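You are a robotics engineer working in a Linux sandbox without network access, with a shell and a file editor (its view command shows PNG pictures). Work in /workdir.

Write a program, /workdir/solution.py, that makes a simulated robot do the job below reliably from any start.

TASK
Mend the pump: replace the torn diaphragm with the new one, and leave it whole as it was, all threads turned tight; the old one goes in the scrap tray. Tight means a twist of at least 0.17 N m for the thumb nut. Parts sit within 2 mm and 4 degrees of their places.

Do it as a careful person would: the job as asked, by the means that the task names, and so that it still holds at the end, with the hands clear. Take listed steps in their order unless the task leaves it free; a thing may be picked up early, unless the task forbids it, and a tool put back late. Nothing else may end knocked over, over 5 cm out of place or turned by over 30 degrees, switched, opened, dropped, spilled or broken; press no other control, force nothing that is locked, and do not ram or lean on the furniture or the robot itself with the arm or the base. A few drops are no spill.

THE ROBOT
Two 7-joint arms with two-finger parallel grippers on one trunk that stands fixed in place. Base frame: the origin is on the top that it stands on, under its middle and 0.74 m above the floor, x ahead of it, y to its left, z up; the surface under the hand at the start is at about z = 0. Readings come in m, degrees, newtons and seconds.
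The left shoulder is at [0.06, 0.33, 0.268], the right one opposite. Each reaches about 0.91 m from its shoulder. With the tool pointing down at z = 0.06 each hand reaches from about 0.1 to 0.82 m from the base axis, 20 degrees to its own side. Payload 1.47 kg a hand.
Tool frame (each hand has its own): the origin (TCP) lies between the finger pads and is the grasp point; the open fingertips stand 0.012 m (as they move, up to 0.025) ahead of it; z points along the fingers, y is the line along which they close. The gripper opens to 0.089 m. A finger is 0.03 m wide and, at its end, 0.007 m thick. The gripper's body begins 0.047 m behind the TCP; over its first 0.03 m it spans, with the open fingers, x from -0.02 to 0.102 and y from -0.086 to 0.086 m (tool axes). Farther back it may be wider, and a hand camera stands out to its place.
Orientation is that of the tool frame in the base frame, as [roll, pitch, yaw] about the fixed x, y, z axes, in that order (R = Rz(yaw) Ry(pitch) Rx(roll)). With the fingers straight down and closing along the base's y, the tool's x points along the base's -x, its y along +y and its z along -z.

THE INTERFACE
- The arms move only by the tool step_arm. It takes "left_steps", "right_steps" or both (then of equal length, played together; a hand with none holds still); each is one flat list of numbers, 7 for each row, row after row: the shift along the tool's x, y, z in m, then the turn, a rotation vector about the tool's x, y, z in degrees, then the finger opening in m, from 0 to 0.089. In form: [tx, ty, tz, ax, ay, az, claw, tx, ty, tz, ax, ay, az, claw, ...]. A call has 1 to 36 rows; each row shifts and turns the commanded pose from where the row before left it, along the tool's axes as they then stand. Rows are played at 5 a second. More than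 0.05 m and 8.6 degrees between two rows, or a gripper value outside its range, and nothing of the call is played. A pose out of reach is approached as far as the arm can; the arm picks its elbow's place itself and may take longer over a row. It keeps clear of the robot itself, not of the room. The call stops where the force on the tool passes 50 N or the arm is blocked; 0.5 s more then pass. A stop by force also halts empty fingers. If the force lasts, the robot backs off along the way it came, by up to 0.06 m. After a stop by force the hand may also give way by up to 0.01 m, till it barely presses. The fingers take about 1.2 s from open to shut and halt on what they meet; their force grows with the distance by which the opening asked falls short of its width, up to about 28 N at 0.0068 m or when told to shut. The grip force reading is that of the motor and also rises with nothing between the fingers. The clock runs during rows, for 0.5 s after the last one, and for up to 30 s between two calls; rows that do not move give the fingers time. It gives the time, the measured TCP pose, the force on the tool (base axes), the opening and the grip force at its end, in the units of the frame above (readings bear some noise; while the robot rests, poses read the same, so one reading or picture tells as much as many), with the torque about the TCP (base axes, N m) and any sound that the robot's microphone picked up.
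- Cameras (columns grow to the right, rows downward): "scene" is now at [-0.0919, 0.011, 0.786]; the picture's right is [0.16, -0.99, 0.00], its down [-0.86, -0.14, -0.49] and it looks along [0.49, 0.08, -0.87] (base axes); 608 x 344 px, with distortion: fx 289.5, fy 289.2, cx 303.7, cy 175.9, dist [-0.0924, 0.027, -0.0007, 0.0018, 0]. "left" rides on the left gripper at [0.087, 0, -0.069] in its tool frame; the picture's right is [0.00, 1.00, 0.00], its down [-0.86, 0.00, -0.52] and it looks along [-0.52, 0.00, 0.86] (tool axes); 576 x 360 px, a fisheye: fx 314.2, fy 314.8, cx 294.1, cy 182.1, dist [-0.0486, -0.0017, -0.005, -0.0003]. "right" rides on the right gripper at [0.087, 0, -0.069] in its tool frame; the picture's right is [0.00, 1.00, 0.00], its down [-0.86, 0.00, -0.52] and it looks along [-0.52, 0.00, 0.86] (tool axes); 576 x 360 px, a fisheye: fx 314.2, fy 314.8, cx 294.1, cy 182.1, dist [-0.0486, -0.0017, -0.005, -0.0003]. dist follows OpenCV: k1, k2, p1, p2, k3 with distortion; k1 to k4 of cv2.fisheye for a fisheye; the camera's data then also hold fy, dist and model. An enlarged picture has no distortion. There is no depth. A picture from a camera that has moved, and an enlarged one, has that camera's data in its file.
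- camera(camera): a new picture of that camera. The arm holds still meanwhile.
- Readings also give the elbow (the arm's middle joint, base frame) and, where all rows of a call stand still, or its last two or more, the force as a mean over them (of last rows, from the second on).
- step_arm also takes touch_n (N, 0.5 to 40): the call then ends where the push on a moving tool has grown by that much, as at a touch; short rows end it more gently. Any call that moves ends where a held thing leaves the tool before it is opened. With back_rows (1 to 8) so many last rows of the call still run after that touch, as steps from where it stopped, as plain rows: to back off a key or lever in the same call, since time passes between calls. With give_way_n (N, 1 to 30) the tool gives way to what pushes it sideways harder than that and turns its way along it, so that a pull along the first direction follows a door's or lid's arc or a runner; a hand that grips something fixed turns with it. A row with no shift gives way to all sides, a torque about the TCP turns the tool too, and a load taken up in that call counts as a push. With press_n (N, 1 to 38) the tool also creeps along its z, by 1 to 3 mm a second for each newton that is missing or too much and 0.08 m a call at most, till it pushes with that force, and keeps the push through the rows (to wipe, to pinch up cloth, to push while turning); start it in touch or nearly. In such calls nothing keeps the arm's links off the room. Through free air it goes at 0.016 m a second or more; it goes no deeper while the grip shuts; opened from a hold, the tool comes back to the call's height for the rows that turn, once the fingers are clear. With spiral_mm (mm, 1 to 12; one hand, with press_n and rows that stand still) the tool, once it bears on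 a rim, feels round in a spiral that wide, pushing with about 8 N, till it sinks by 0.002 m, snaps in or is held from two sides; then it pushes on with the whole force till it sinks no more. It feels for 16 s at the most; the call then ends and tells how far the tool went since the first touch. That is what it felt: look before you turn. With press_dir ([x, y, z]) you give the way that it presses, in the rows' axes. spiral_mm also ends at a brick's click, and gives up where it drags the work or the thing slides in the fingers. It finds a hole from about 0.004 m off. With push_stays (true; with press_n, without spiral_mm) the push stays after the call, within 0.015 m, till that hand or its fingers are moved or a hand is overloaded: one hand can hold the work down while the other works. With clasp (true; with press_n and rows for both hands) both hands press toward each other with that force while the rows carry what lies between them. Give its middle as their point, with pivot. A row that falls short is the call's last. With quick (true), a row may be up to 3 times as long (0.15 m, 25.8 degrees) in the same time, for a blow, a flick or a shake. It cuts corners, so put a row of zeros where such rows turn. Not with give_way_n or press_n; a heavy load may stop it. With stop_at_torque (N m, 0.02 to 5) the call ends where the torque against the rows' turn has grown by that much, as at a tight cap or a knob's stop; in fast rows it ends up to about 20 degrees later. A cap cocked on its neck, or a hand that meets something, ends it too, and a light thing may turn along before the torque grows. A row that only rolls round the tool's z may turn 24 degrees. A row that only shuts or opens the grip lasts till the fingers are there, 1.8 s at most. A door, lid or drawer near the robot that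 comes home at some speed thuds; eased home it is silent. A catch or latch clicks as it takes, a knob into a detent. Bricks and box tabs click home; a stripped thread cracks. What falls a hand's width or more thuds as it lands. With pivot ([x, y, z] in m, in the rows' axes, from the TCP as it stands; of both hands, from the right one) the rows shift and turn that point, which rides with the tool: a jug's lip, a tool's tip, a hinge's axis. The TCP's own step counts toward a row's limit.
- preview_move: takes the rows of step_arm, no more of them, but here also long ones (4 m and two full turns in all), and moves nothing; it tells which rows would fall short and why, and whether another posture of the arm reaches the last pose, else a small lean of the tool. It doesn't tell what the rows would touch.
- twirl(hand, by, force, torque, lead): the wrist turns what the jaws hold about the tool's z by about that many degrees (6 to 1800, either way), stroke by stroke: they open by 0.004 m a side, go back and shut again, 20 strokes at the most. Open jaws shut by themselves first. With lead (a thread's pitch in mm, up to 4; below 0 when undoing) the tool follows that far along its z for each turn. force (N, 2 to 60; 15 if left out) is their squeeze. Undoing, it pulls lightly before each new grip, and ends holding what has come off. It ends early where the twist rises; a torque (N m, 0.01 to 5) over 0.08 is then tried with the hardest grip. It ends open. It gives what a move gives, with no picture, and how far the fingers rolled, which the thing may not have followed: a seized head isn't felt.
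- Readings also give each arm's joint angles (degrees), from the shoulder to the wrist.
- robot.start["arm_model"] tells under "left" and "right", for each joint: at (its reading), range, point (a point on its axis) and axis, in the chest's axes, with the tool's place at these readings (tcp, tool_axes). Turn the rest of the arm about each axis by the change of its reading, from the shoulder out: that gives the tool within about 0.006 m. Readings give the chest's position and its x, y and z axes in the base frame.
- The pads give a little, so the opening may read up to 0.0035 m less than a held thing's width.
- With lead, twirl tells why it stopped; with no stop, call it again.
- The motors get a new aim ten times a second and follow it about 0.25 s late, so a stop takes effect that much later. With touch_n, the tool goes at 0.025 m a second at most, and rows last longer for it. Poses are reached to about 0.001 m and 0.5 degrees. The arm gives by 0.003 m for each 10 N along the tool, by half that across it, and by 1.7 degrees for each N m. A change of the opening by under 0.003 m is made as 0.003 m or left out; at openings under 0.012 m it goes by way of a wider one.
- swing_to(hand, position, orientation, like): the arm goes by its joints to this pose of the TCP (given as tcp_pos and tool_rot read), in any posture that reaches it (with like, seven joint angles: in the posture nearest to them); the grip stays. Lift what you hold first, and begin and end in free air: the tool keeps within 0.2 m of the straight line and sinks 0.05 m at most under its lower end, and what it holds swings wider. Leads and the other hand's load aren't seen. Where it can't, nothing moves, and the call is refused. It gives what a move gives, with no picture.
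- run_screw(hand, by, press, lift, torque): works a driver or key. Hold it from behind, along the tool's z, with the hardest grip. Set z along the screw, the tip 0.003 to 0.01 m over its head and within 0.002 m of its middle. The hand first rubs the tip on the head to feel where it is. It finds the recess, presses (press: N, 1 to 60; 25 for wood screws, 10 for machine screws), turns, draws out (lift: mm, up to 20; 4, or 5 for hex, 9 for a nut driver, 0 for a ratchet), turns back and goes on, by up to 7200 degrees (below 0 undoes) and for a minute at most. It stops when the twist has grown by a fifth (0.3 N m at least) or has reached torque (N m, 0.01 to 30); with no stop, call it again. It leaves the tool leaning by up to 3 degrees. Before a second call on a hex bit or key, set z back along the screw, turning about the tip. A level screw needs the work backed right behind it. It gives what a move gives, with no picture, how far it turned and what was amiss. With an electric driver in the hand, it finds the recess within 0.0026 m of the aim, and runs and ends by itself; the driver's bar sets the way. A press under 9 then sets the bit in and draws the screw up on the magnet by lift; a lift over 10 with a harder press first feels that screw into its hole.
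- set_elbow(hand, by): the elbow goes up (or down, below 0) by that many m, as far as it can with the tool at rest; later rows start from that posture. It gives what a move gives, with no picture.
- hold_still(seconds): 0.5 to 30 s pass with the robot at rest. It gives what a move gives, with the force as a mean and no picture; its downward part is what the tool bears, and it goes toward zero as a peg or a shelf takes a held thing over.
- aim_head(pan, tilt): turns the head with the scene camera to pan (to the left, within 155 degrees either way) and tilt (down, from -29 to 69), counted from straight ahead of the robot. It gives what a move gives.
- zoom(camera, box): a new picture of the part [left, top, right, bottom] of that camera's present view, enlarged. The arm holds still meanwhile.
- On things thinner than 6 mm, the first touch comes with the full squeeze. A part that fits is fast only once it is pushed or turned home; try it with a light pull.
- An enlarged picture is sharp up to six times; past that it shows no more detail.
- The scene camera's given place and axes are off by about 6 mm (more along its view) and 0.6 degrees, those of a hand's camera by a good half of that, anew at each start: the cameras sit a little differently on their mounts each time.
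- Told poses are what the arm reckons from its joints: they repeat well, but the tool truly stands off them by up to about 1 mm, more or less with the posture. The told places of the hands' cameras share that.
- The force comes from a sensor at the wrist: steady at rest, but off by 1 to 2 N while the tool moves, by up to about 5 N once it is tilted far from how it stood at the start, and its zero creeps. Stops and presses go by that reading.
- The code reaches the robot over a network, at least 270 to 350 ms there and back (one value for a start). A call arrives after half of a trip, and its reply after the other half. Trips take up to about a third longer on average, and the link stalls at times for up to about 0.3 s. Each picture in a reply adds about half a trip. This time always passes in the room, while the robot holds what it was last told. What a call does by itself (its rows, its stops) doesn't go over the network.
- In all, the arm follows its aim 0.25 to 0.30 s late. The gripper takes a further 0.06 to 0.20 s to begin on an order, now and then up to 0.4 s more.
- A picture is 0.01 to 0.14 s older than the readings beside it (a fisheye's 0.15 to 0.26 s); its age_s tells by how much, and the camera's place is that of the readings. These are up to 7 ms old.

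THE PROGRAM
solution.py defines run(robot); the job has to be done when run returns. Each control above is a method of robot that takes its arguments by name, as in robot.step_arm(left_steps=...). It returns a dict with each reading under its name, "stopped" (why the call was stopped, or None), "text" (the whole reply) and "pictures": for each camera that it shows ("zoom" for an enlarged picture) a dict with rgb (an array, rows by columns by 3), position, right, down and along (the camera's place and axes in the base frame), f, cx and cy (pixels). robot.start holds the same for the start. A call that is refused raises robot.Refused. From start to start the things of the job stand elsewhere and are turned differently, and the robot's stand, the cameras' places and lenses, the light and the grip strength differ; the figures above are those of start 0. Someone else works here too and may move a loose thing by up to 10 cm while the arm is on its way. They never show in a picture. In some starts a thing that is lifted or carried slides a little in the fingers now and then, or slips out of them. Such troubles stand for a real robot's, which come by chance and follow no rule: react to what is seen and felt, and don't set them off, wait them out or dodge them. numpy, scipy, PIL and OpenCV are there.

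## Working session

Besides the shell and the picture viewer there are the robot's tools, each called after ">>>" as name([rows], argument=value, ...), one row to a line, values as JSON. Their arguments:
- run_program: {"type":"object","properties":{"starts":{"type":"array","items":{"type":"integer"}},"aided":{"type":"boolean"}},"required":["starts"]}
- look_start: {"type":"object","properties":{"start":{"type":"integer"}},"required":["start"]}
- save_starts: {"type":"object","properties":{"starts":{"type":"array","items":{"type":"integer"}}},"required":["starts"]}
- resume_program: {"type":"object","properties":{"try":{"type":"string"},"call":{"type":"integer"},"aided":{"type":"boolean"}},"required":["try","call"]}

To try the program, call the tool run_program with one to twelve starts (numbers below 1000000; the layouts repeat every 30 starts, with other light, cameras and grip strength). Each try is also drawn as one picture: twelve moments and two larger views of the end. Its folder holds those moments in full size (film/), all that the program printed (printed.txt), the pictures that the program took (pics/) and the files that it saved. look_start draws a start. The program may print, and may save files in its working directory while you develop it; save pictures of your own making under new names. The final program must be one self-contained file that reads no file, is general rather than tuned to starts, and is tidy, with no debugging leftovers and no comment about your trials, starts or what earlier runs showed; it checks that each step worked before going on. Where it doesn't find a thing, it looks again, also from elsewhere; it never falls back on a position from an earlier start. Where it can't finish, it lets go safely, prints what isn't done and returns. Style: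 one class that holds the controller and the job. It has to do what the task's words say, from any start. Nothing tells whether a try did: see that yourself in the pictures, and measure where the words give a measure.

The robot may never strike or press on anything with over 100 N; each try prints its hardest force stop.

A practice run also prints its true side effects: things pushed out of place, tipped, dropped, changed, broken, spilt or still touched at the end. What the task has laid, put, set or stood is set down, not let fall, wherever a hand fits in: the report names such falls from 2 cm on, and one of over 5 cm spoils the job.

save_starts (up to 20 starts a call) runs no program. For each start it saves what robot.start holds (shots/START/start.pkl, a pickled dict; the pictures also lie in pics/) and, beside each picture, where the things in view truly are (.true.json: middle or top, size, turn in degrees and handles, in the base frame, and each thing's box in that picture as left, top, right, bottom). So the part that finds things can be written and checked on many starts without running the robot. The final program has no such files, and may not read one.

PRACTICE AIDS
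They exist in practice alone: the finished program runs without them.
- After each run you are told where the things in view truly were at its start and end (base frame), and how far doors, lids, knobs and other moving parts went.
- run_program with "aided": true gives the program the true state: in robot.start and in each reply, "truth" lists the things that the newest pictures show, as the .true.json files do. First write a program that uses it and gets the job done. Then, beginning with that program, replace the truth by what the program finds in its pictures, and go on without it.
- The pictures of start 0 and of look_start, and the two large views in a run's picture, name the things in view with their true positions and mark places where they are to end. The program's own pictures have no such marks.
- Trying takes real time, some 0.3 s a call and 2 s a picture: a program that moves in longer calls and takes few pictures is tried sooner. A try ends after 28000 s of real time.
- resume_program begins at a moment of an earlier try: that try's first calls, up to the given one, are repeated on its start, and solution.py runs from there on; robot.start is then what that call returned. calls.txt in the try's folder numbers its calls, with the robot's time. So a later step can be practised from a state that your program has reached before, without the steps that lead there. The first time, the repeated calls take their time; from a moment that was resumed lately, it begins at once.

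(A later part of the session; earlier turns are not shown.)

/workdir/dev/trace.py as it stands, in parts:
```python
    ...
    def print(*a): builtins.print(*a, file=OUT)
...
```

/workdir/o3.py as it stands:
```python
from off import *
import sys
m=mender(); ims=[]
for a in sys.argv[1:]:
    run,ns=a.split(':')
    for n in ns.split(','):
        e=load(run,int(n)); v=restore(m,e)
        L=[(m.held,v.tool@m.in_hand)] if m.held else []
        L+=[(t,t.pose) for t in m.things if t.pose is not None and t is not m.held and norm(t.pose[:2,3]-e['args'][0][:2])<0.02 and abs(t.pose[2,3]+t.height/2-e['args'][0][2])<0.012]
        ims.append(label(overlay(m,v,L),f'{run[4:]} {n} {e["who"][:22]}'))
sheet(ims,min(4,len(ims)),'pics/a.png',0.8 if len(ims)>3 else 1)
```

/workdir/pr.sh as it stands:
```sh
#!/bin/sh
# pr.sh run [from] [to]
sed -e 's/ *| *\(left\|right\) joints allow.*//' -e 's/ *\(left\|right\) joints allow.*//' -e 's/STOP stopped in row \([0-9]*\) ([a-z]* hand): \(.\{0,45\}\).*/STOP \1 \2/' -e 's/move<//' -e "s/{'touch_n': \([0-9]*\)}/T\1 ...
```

```bash
cd /workdir && W=220 ./pr.sh 015_start3 80 | grep -v "swing_back" | head -50
```

```text
 80  169.5 r roll<straddle<unscrew (248.1 -8.9 150.2 y-88.5 t0.3) F[-0.3, 0.2, 0.5] Tz-0.01 g39.9/0 w-143   
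 81  170.6 r reach_down<straddle<unscrew (247.8 -8.8 149.7 y-88.2 t0.5) F[-0.5, 0.4, 0.3] Tz0.00 g39.9/0 w-143   
 82  172.8 r reach_down<straddle<unscrew (248.6 -7.4 123.1 y-88.2 t0.1) F[-0.3, 0.3, -0.1] Tz0.00 g39.9/0 w-144 T5  
 83  174.4 r jaws<grasp<unscrew (247.8 -7.4 123.2 y-88.7 t0.1) F[-3.0, 0.3, 0.1] Tz-0.01 g24.5/27 w-144   
 84  178.0 r roll<stroke<unscrew (248.6 -8.0 123.7 y-148.5 t0.2) F[0.4, -1.1, -0.1] Tz-0.03 g23.1/27 w152   
 85  179.4 r lift<holds_fast<unscrew (248.6 -8.0 123.7 y-148.5 t0.2) F[0.0, -0.3, 0.1] Tz0.02 g23.1/28 w152 T4 STOP 3 the force on the tool changed by as much as w
 86  180.5 r holds_fast<unscrew<take (248.6 -8.0 123.7 y-148.5 t0.2) F[0.0, 0.1, -0.1] Tz0.02 g23.1/28 w152   
 89  187.2 r jaws<grasp<unscrew (247.7 -8.1 124.3 y-90.3 t0.3) F[-1.6, 0.0, 0.7] Tz-0.01 g24.5/28 w-144   
 90  190.6 r roll<stroke<unscrew (249.0 -8.1 124.2 y-150.4 t0.1) F[-0.2, -2.7, 0.7] Tz-0.02 g24.0/28 w150   
 91  192.1 r lift<holds_fast<unscrew (249.1 -8.1 124.2 y-150.3 t0.1) F[-0.7, -0.6, 0.1] Tz0.02 g24.0/28 w150 T4 STOP 3 the force on the tool changed by as much as w
 92  193.1 r holds_fast<unscrew<take (249.1 -8.1 124.2 y-150.3 t0.2) F[-0.2, -0.3, 0.0] Tz0.02 g24.0/28 w150   
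 95  199.6 r jaws<grasp<unscrew (247.8 -8.1 124.2 y-90.7 t0.1) F[-2.5, 0.8, 0.8] Tz0.00 g24.8/28 w-145   
 96  203.3 r roll<stroke<unscrew (248.8 -8.0 124.8 y-150.4 t0.1) F[-0.6, -0.7, 0.2] Tz0.02 g24.0/28 w151   
 97  204.8 r lift<holds_fast<unscrew (248.8 -7.9 124.8 y-150.5 t0.1) F[-0.4, 0.2, -0.1] Tz0.02 g24.0/28 w150 T4 STOP 3 the force on the tool changed by as much as w
 98  205.8 r holds_fast<unscrew<take (248.8 -7.9 124.8 y-150.5 t0.1) F[-0.4, 0.3, 0.2] Tz0.02 g24.0/28 w150   
101  212.4 r jaws<grasp<unscrew (247.8 -7.9 125.0 y-90.7 t0.1) F[-3.0, 0.2, 0.3] Tz-0.02 g24.5/28 w-143   
102  215.9 r roll<stroke<unscrew (249.1 -8.2 125.4 y-150.7 t0.3) F[-0.6, -1.0, 0.6] Tz0.02 g24.0/28 w151   
103  217.4 r lift<holds_fast<unscrew (249.1 -8.2 125.4 y-150.8 t0.4) F[-0.6, -0.3, 0.2] Tz0.02 g24.0/28 w151 T4 STOP 3 the force on the tool changed by as much as w
104  218.5 r holds_fast<unscrew<take (249.1 -8.2 125.4 y-150.8 t0.4) F[-0.3, -0.5, 0.1] Tz0.02 g24.0/27 w151   
107  225.1 r jaws<grasp<unscrew (247.9 -7.4 125.3 y-91.9 t0.1) F[-2.9, 0.1, 0.5] Tz-0.01 g24.0/28 w-144   
108  228.6 r roll<stroke<unscrew (248.6 -8.3 125.9 y-151.8 t0.0) F[-0.3, 0.3, 0.2] Tz-0.03 g24.0/27 w150   
109  230.1 r lift<holds_fast<unscrew (248.6 -8.3 125.9 y-152.0 t0.0) F[-0.5, 0.4, 0.4] Tz0.03 g24.0/28 w150 T4 STOP 3 the force on the tool changed by as much as w
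110  231.1 r holds_fast<unscrew<take (248.7 -8.3 125.9 y-152.0 t0.0) F[-0.3, 0.4, 0.4] Tz0.03 g24.0/27 w150   
113  237.6 r jaws<grasp<unscrew (247.8 -7.9 125.7 y-92.1 t0.1) F[-2.8, 0.7, 0.5] Tz-0.03 g24.0/28 w-143   
114  241.1 r roll<stroke<unscrew (248.7 -8.0 126.4 y-152.2 t0.1) F[-1.2, 0.3, 0.0] Tz0.01 g24.0/28 w150   
115  242.7 r lift<holds_fast<unscrew (248.6 -7.9 126.4 y-152.3 t0.2) F[-0.5, 0.5, 0.1] Tz0.03 g24.0/28 w150 T4 STOP 3 the force on the tool changed by as much as w
116  243.7 r holds_fast<unscrew<take (248.7 -8.0 126.4 y-152.3 t0.3) F[-0.3, 0.9, 0.0] Tz0.03 g24.0/28 w150   
119  250.0 r jaws<grasp<unscrew (248.1 -7.6 126.2 y-91.9 t0.4) F[-1.5, 0.5, 0.6] Tz-0.01 g24.0/28 w-141   
120  253.4 r roll<stroke<unscrew (248.5 -8.6 127.1 y-151.9 t0.5) F[0.2, -0.9, 0.3] Tz-0.01 g24.0/28 w151   
121  254.9 r lift<holds_fast<unscrew (248.6 -8.6 127.1 y-152.0 t0.5) F[-0.4, -0.6, 0.1] Tz0.03 g24.0/28 w151 T4 STOP 3 the force on the tool changed by as much as w
122  256.0 r holds_fast<unscrew<take (248.6 -8.7 127.1 y-152.0 t0.5) F[-0.3, 0.0, 0.3] Tz0.03 g24.0/28 w151   
125  262.4 r jaws<grasp<unscrew (247.9 -8.2 127.2 y-92.2 t0.2) F[-2.7, 0.6, 0.4] Tz0.00 g24.0/29 w-142   
126  265.8 r roll<stroke<unscrew (248.6 -8.2 127.8 y-152.3 t0.2) F[1.0, -0.6, 0.4] Tz-0.02 g24.0/28 w150   
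127  267.4 r lift<holds_fast<unscrew (248.7 -8.2 127.8 y-152.2 t0.2) F[-0.3, -0.1, 0.3] Tz0.01 g24.0/27 w150 T4 STOP 3 the force on the tool changed by as much as w
128  268.4 r holds_fast<unscrew<take (248.7 -8.2 127.8 y-152.2 t0.2) F[-0.2, -0.1, 0.3] Tz0.01 g24.0/28 w150   
131  274.7 r jaws<grasp<unscrew (247.9 -7.9 127.6 y-92.7 t0.3) F[-2.0, 0.8, 0.6] Tz-0.02 g24.0/28 w-142   
132  278.2 r roll<stroke<unscrew (248.5 -8.2 128.2 y-152.3 t0.4) F[0.2, 0.0, 0.2] Tz-0.03 g24.0/28 w150   
133  279.8 r lift<holds_fast<unscrew (248.6 -8.2 128.2 y-152.4 t0.4) F[-0.2, 0.4, 0.3] Tz0.03 g24.0/28 w150 T4 STOP 4 the force on the tool changed by as much as w
134  280.8 r holds_fast<unscrew<take (248.6 -8.2 128.2 y-152.4 t0.4) F[-0.3, 0.3, 0.2] Tz0.03 g24.0/28 w150   
137  287.1 r jaws<grasp<unscrew (248.0 -8.3 128.4 y-92.5 t0.2) F[-2.7, 0.1, 0.4] Tz0.01 g24.0/28 w-142   
138  290.6 r roll<stroke<unscrew (248.3 -8.5 129.0 y-152.5 t0.3) F[0.4, -0.1, 0.4] Tz-0.02 g24.0/28 w150   
139  292.1 r lift<holds_fast<unscrew (248.3 -8.5 129.0 y-152.6 t0.4) F[-0.4, 0.2, 0.5] Tz0.03 g24.0/28 w150 T4 STOP 3 the force on the tool changed by as much as w
140  293.1 r holds_fast<unscrew<take (248.3 -8.5 129.0 y-152.6 t0.4) F[-0.5, 0.2, 0.4] Tz0.03 g24.0/28 w150   
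143  299.5 r jaws<grasp<unscrew (247.8 -8.3 128.9 y-92.2 t0.1) F[-2.0, 0.3, 0.5] Tz0.00 g24.0/28 w-141   
144  302.9 r roll<stroke<unscrew (248.3 -8.5 129.5 y-152.2 t0.4) F[-0.2, -0.1, 1.0] Tz-0.02 g24.0/28 w150   
145  304.4 r lift<holds_fast<unscrew (248.4 -8.5 129.5 y-152.3 t0.4) F[-0.2, 0.1, 0.5] Tz0.03 g24.0/27 w150 T4 STOP 3 the force on the tool changed by as much as w
146  305.5 r holds_fast<unscrew<take (248.4 -8.5 129.5 y-152.3 t0.4) F[-0.1, 0.0, 0.8] Tz0.03 g24.0/28 w150   
149  311.9 r jaws<grasp<unscrew (247.7 -8.5 129.4 y-92.4 t0.2) F[-0.6, 0.4, 0.5] Tz-0.01 g24.0/28 w-141   
150  315.3 r roll<stroke<unscrew (248.5 -8.5 130.2 y-152.3 t0.4) F[-0.6, -0.3, 0.7] Tz-0.03 g24.0/28 w150   
151  316.9 r lift<holds_fast<unscrew (248.5 -8.5 130.2 y-152.4 t0.4) F[-0.4, -0.1, 0.5] Tz0.03 g24.0/28 w150 T4 STOP 4 the force on the tool changed by as much as w
```

```bash
cd /workdir && W=220 ./pr.sh 015_start3 50 80 | grep -v "swing_back" | tail -32;  W=220 ./pr.sh 015_start3 150 | grep -v "swing_back" | head -24; python3 o3.py 015_start3:$(grep "look search" runs/015_start3/trace.txt | head -1 | awk '{print $1}')
```

```text
 52  107.9 r jaws<grasp<unscrew (247.9 -7.9 120.3 y-88.2 t0.2) F[1.0, 0.1, -0.2] Tz-0.01 g24.8/28 w-146   
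 53  111.3 r roll<stroke<unscrew (248.4 -8.2 121.0 y-148.3 t0.1) F[1.7, -0.7, 1.9] Tz-0.02 g24.8/28 w150   
 56  117.9 r jaws<grasp<unscrew (248.0 -7.6 120.7 y-88.1 t0.3) F[1.4, 0.2, 0.1] Tz0.00 g23.1/28 w-145   
 57  121.5 r roll<stroke<unscrew (248.6 -8.2 121.5 y-148.3 t0.2) F[2.7, -0.2, -0.1] Tz-0.02 g23.1/28 w150   
 60  127.8 r jaws<grasp<unscrew (247.9 -8.2 121.2 y-87.8 t0.0) F[1.1, 0.1, 0.3] Tz-0.02 g24.8/27 w-145   
 61  131.2 r roll<stroke<unscrew (248.1 -8.2 122.0 y-147.7 t0.1) F[-0.4, 0.1, 0.2] Tz-0.01 g24.8/28 w151   
 64  137.8 r jaws<grasp<unscrew (247.9 -7.8 121.9 y-88.5 t0.2) F[1.2, 0.1, 0.0] Tz0.00 g24.8/28 w-146   
 65  141.3 r roll<stroke<unscrew (248.6 -7.9 122.7 y-148.2 t0.2) F[2.6, -0.6, 0.1] Tz-0.03 g24.8/28 w150   
 66  142.9 r lift<holds_fast<unscrew (248.6 -8.0 122.7 y-148.0 t0.2) F[0.5, -0.4, 0.2] Tz0.02 g24.8/28 w150 T4 STOP 3 the force on the tool changed by as much as w
 67  144.0 r holds_fast<unscrew<take (248.5 -8.0 122.7 y-148.7 t0.3) F[2.9, -0.4, 0.3] Tz0.02 g24.8/28 w149   
 70  150.5 r jaws<grasp<unscrew (248.0 -8.1 122.6 y-87.3 t0.1) F[1.0, 0.4, 0.1] Tz0.00 g23.1/28 w-144   
 71  154.0 r roll<stroke<unscrew (247.9 -8.1 123.3 y-147.2 t0.1) F[0.7, -0.3, 0.2] Tz-0.01 g23.1/28 w151   
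 72  155.7 r lift<holds_fast<unscrew (248.0 -8.3 127.6 y-147.4 t0.1) F[-0.4, -0.1, -0.2] Tz0.00 g23.1/28 w151 T4  
      hold in_hand (0.0 0.1 29.0 y-147.4 t0.1) c=1.00 [0.0s]
 73  157.2 r lift<draw_off<unscrew (247.6 -8.0 149.6 y-147.4 t0.1) F[-0.2, 0.4, 0.0] Tz-0.01 g0.0/12 w150 T10 STOP 3 the held thing left the tool; the commanded p
### The first thumb nut has left the fingers.
 74  158.9 r jaws<let_go<still_held (247.7 -7.9 149.7 y-147.4 t0.1) F[-0.2, 0.2, -0.1] Tz-0.01 g39.9/0 w150   
 75  160.0 r jaws<let_go<take (247.7 -7.9 149.7 y-147.4 t0.1) F[-0.1, 0.2, 0.0] Tz0.00 g39.9/0 w150   
 76  162.1 r travel<search<take (247.8 -8.2 249.6 y-147.4 t0.1) F[0.0, 0.1, -0.1] Tz0.00 g39.9/0 w150   
 78 look search<take<bring valve_pla(248 20 60 y-90 t0) pump_head(248 20 79 y-90 t0) thumb_nut(248 49 95 y-90 t0) thumb_nut(248 -9 101 y147 t0) scrap_tra(318 -125 11 y-90 t0)
      settle first thumb nut (243.1 42.0 103.0 y0.0 t0.0) -> (243.2 42.4 103.0 y0.0 t0.0) a=0.18 [0.0s]
      settle first thumb nut (247.1 -9.5 98.0 y0.0 t0.0) -> (246.9 -9.4 98.0 y0.0 t0.0) a=0.65 [0.0s]
      settle first thumb nut (285.1 -140.0 4.5 y0.0 t0.0) -> (285.8 -139.7 4.5 y0.0 t0.0) a=0.14 [0.0s]
      candidates first thumb nut (243.2 42.4 103.0 y0.0 t0.0) l=0.81 a=0.18 (246.9 -9.4 98.0 y0.0 t0.0) l=0.84 a=0.65 (285.8 -139.7 4.5 y0.0 t0.0) l=0.79 a=0.14 [0.5s]
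 79  166.0 r travel<straddle<unscrew (248.0 -8.5 150.0 y-147.4 t0.1) F[-0.4, 0.0, 0.1] Tz0.00 g39.9/0 w151   
 80  169.5 r roll<straddle<unscrew (248.1 -8.9 150.2 y-88.5 t0.3) F[-0.3, 0.2, 0.5] Tz-0.01 g39.9/0 w-143   
150  315.3 r roll<stroke<unscrew (248.5 -8.5 130.2 y-152.3 t0.4) F[-0.6, -0.3, 0.7] Tz-0.03 g24.0/28 w150   
151  316.9 r lift<holds_fast<unscrew (248.5 -8.5 130.2 y-152.4 t0.4) F[-0.4, -0.1, 0.5] Tz0.03 g24.0/28 w150 T4 STOP 4 the force on the tool changed by as much as w
152  318.0 r holds_fast<unscrew<take (248.5 -8.5 130.2 y-152.4 t0.4) F[-0.4, 0.1, 0.4] Tz0.03 g24.0/28 w150   
155  324.2 r jaws<let_go<take (248.1 -8.5 130.1 y-92.5 t0.4) F[-0.4, 0.1, 0.3] Tz0.00 g39.9/0 w-141   
156  325.3 r roll<straddle<unscrew (248.0 -8.5 129.9 y-101.3 t0.4) F[-0.4, 0.3, 0.4] Tz0.00 g39.9/0 w-150   
157  326.3 r reach_down<straddle<unscrew (248.2 -8.6 129.8 y-101.2 t0.3) F[-0.6, 0.4, 0.4] Tz0.00 g39.9/0 w-149   
158  327.3 r reach_down<straddle<unscrew (248.5 -8.1 132.9 y-101.2 t0.3) F[-0.2, 0.3, 0.0] Tz0.01 g39.9/0 w-150 T5  
159  329.2 r jaws<grasp<unscrew (248.2 -8.1 133.2 y-101.3 t0.3) F[-0.8, 0.3, 0.7] Tz0.01 g0.0/22 w-150   
160  331.1 r jaws<let_go<take (248.2 -8.1 133.1 y-101.2 t0.3) F[-0.2, 0.3, 0.4] Tz0.01 g39.9/0 w-150   
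161  332.1 r roll<straddle<unscrew (248.2 -8.1 133.1 y-101.8 t0.3) F[-0.3, 0.5, 0.2] Tz0.01 g39.9/0 w-150   
162  333.1 r reach_down<straddle<unscrew (248.2 -8.0 133.1 y-101.7 t0.3) F[-0.3, 0.3, 0.1] Tz0.01 g39.9/0 w-150   
163  334.2 r reach_down<straddle<unscrew (248.0 -9.2 133.0 y-101.7 t0.3) F[0.0, 0.1, 0.1] Tz0.00 g39.9/0 w-149 T5  
164  336.0 r jaws<grasp<unscrew (248.2 -9.2 133.2 y-101.7 t0.4) F[-0.1, 0.1, 0.7] Tz0.00 g0.0/23 w-149   
165  337.9 r jaws<let_go<take (248.2 -9.2 133.1 y-101.7 t0.4) F[-0.4, 0.1, 0.4] Tz0.00 g39.9/0 w-149   
166  338.9 r roll<straddle<unscrew (248.2 -9.2 133.1 y-102.8 t0.4) F[-0.3, 0.4, 0.5] Tz0.00 g39.9/0 w-150   
167  340.0 r reach_down<straddle<unscrew (248.2 -8.2 133.2 y-102.7 t0.3) F[-0.6, 0.1, 0.3] Tz0.01 g39.9/0 w-150   
168  341.0 r reach_down<straddle<unscrew (248.3 -8.1 133.2 y-102.8 t0.3) F[-0.6, 0.3, 0.4] Tz0.01 g39.9/0 w-151 T5  
169  342.7 r jaws<grasp<unscrew (248.2 -8.2 133.3 y-102.7 t0.3) F[-1.1, 0.0, 1.2] Tz0.01 g0.0/22 w-151   
170  344.3 r jaws<let_go<take (248.2 -8.2 133.2 y-102.7 t0.3) F[-0.6, 0.3, 0.3] Tz0.00 g39.9/0 w-151   
171  345.4 r roll<straddle<unscrew (248.2 -8.1 133.2 y-101.7 t0.3) F[-0.4, 0.5, 0.5] Tz0.01 g39.9/0 w-150   
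172  346.4 r reach_down<straddle<unscrew (248.1 -9.2 133.2 y-101.8 t0.3) F[-0.3, 0.2, 0.4] Tz0.00 g39.9/0 w-150   
173  347.4 r reach_down<straddle<unscrew (248.2 -8.2 133.3 y-101.7 t0.4) F[-0.3, 0.4, 0.3] Tz0.00 g39.9/0 w-149 T5  
174  349.1 r jaws<grasp<unscrew (248.2 -8.3 133.5 y-101.7 t0.4) F[-0.1, 0.2, 0.9] Tz0.00 g0.0/22 w-149   
175  350.7 r jaws<let_go<take (247.9 -8.2 132.6 y-101.7 t0.4) F[-0.1, 0.3, 0.5] Tz0.00 g39.9/0 w-149   
```

View /workdir/pics/a.png

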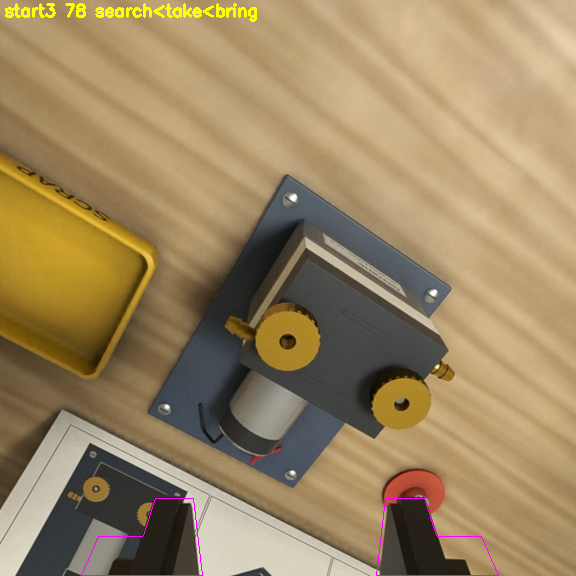

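```bash
cd /workdir && cat > solution.py <<'EOF'
import numpy as np
def run(robot):
    def show(tag,r):
        t=[(x['centre'],x['yaw'],x['tilt']) for x in r.get('truth',[]) if x['name']=='thumb nut' and x['centre'][1]<0.02]
        print(tag,r.get('right_tcp_pos'),r.get('right_tool_rot'),'F',r.get('right_wrist_force'),'T',r.get('right_wrist_torque'),r.get('right_finger_gap'),(r['stopped'] or '')[:40],t, [l for l in r['text'].split('\n') if 'sound' in l.lower() or 'click' in l.lower()])
    def go(tag,rows,**k): show(tag,robot.step_arm(right_steps=[float(v) for r in rows for v in r],**k))
    def see():
        r=robot.camera(camera='right'); print('   ',[(x['centre'],x['yaw'],x['tilt']) for x in r['truth'] if x['name']=='thumb nut' and x['centre'][1]<0.02])
    see()
    for i in range(5):
        go('roll',[[0,0,-0.0001,0,0,-20,0]]*2+[[0,0,0,0,0,-20,0]]); see()
    go('pull4',[[0,0,-0.001,0,0,0,0]]*4,touch_n=4); see()
    go('pull 1.5mm',[[0,0,-0.0005,0,0,0,0]]*3); see()
    go('pull +1.5mm',[[0,0,-0.0005,0,0,0,0]]*3); see()
    go('back',[[0,0,0.001,0,0,0,0]]*3); see()
    go('open',[[0,0,0,0,0,0,0.034]]); see()
    go('swing',[[0,0,0,0,0,23,0.034]]*13); see()
    go('shut',[[0,0,0,0,0,0,0]]); see()
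    go('pull',[[0,0,-0.0005,0,0,0,0]]*3); see()
    for i in range(5):
        go('roll',[[0,0,-0.0001,0,0,-20,0]]*2+[[0,0,0,0,0,-20,0]]); see()
    go('pull4',[[0,0,-0.001,0,0,0,0]]*4,touch_n=4); see()
EOF
```

```text
(no output)
```

>>> resume_program(try="015_start3", call=83, aided=true)

```text
start 3: the program ran to its end; ended at 214 s after 39 calls; force stops 0; side effects: pump nut1 is still touched; picture: runs/016_start3/film.png
truly, at the start (base frame, m): new diaphragm middle [0.333, 0.149, 0.007], turned -132.0 degrees; valve plate middle [0.248, 0.02, 0.06], turned -90.0 degrees; pump head middle [0.248, 0.02, 0.079], turned -90.0 degrees; thumb nut middle [0.248, 0.049, 0.095], turned -90.0 degrees; thumb nut middle [0.248, -0.009, 0.095], turned -90.0 degrees; scrap tray top [0.318, -0.125, 0.004], turned -90.0 degrees; pump leaflet middle [0.497, 0.128, 0.133], turned -91.0 degrees; scrap tray middle [0.318, -0.125, 0.011], turned -90.0 degrees; small fan middle [0.368, 0.395, 0.008], turned -90.0 degrees; knurled nut middle [0.268, 0.322, 0.014], turned -90.0 degrees; processor middle [0.418, 0.519, 0.021], turned -90.0 degrees; knurled nut middle [0.208, 0.322, 0.014], turned -90.0 degrees; heat sink middle [0.238, 0.393, 0.019], turned -90.0 degrees; mainboard leaflet middle [0.571, 0.59, 0.133], turned -90.0 degrees; graphics card middle [0.412, 0.623, 0.04], turned -90.0 degrees
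truly, at the end (base frame, m): new diaphragm middle [0.333, 0.149, 0.007], turned -132.0 degrees; valve plate middle [0.248, 0.02, 0.06], turned -90.0 degrees; pump head middle [0.248, 0.02, 0.079], turned -90.0 degrees; thumb nut middle [0.248, 0.049, 0.095], turned -90.0 degrees; thumb nut middle [0.248, -0.009, 0.108], turned 83.0 degrees; scrap tray top [0.318, -0.125, 0.004], turned -90.0 degrees; scrap tray middle [0.318, -0.125, 0.011], turned -90.0 degrees; pump leaflet middle [0.497, 0.128, 0.133], turned -91.0 degrees; small fan middle [0.368, 0.395, 0.008], turned -90.0 degrees; heat sink middle [0.238, 0.393, 0.019], turned -90.0 degrees; knurled nut middle [0.268, 0.322, 0.014], turned -90.0 degrees; knurled nut middle [0.208, 0.322, 0.014], turned -90.0 degrees; processor middle [0.418, 0.519, 0.021], turned -90.0 degrees; graphics card middle [0.412, 0.623, 0.04], turned -90.0 degrees; mainboard test stand middle [0.258, 0.59, 0.021], turned -90.0 degrees; mainboard leaflet middle [0.571, 0.59, 0.133], turned -90.0 degrees
31 stopped in row 3 (right hand): the force [([0.248, -0.009, 0.101], 144.0, 0)] []
    [([0.248, -0.009, 0.101], 144.0, 0)]
pull 1.5mm [0.2489, -0.0079, 0.124] [179.8, 0.4, -148.6] F [0.1, 0.9, -2.5] T [-0.01, -0.1, 0.02] 0.0231  [([0.248, -0.009, 0.101], 144.0, 0)] []
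    [([0.248, -0.009, 0.101], 144.0, 0)]
pull +1.5mm [0.2482, -0.008, 0.1271] [179.8, 0.3, -148.7] F [0.1, 0.3, -0.4] T [-0.07, -0.08, -0.01] 0.0231  [([0.247, -0.009, 0.105], 144.0, 0)] []
    [([0.247, -0.009, 0.105], 144.0, 0)]
back [0.2488, -0.0077, 0.124] [179.8, 0.3, -148.7] F [0.1, -0.2, 0.3] T [-0.03, -0.04, 0.0] 0.0231  [([0.248, -0.009, 0.101], 144.0, 0)] []
    [([0.248, -0.009, 0.101], 144.0, 0)]
open [0.2487, -0.0078, 0.124] [179.8, 0.3, -148.7] F [-0.1, 0.2, 0.0] T [-0.04, -0.03, 0.0] 0.0343  [([0.248, -0.009, 0.101], 144.0, 0)] []
    [([0.248, -0.009, 0.101], 144.0, 0)]
swing [0.2486, -0.0075, 0.1243] [-179.7, 0.1, -87.9] F [-0.3, 0.5, 0.2] T [-0.08, -0.05, 0.0] 0.0343  [([0.248, -0.009, 0.101], 144.0, 0)] []
    [([0.248, -0.009, 0.101], 144.0, 0)]
shut [0.2482, -0.0077, 0.124] [-179.8, 0.1, -87.6] F [-1.8, 0.3, 0.3] T [-0.08, -0.02, 0.0] 0.0248  [([0.248, -0.009, 0.101], 143.0, 0)] []
    [([0.248, -0.009, 0.101], 143.0, 0)]
pull [0.2483, -0.0077, 0.1256] [-179.8, 0.1, -87.6] F [-0.7, 0.3, -0.2] T [-0.06, -0.04, 0.0] 0.0248  [([0.248, -0.009, 0.103], 143.0, 0)] []
    [([0.248, -0.009, 0.103], 143.0, 0)]
roll [0.2478, -0.0081, 0.1253] [179.9, 0.2, -27.1] F [-2.7, 0.0, 0.1] T [-0.05, 0.05, 0.0] 0.0248  [([0.248, -0.009, 0.103], -157.0, 0)] []
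    [([0.248, -0.009, 0.103], -157.0, 0)]
roll [0.2479, -0.0086, 0.1253] [-179.8, 0.1, 32.8] F [-2.7, -1.7, 0.3] T [-0.14, 0.02, 0.0] 0.0248  [([0.248, -0.009, 0.103], -97.0, 0)] []
    [([0.248, -0.009, 0.103], -97.0, 0)]
roll [0.2484, -0.0092, 0.1258] [179.9, -0.2, 92.7] F [-3.0, -1.6, 0.3] T [-0.15, -0.01, 0.0] 0.0248  [([0.248, -0.009, 0.103], -37.0, 0)] []
    [([0.248, -0.009, 0.103], -37.0, 0)]
roll [0.2487, -0.0081, 0.1259] [-179.8, -0.1, 152.8] F [-0.7, -2.2, 0.4] T [-0.17, -0.03, -0.01] 0.0248  [([0.248, -0.008, 0.104], 23.0, 0)] []
    [([0.248, -0.008, 0.104], 23.0, 0)]
roll [0.2486, -0.0076, 0.1265] [179.8, 0.2, -147.5] F [0.2, 0.3, -0.1] T [-0.1, -0.02, 0.0] 0.0248  [([0.248, -0.008, 0.104], 83.0, 0)] []
    [([0.248, -0.008, 0.104], 83.0, 0)]
pull4 [0.2487, -0.0076, 0.1306] [179.7, 0.2, -147.5] F [-0.1, 0.4, 0.0] T [-0.06, -0.02, 0.0] 0.0248  [([0.248, -0.008, 0.108], 83.0, 0)] []
    [([0.248, -0.009, 0.108], 83.0, 0)]
```

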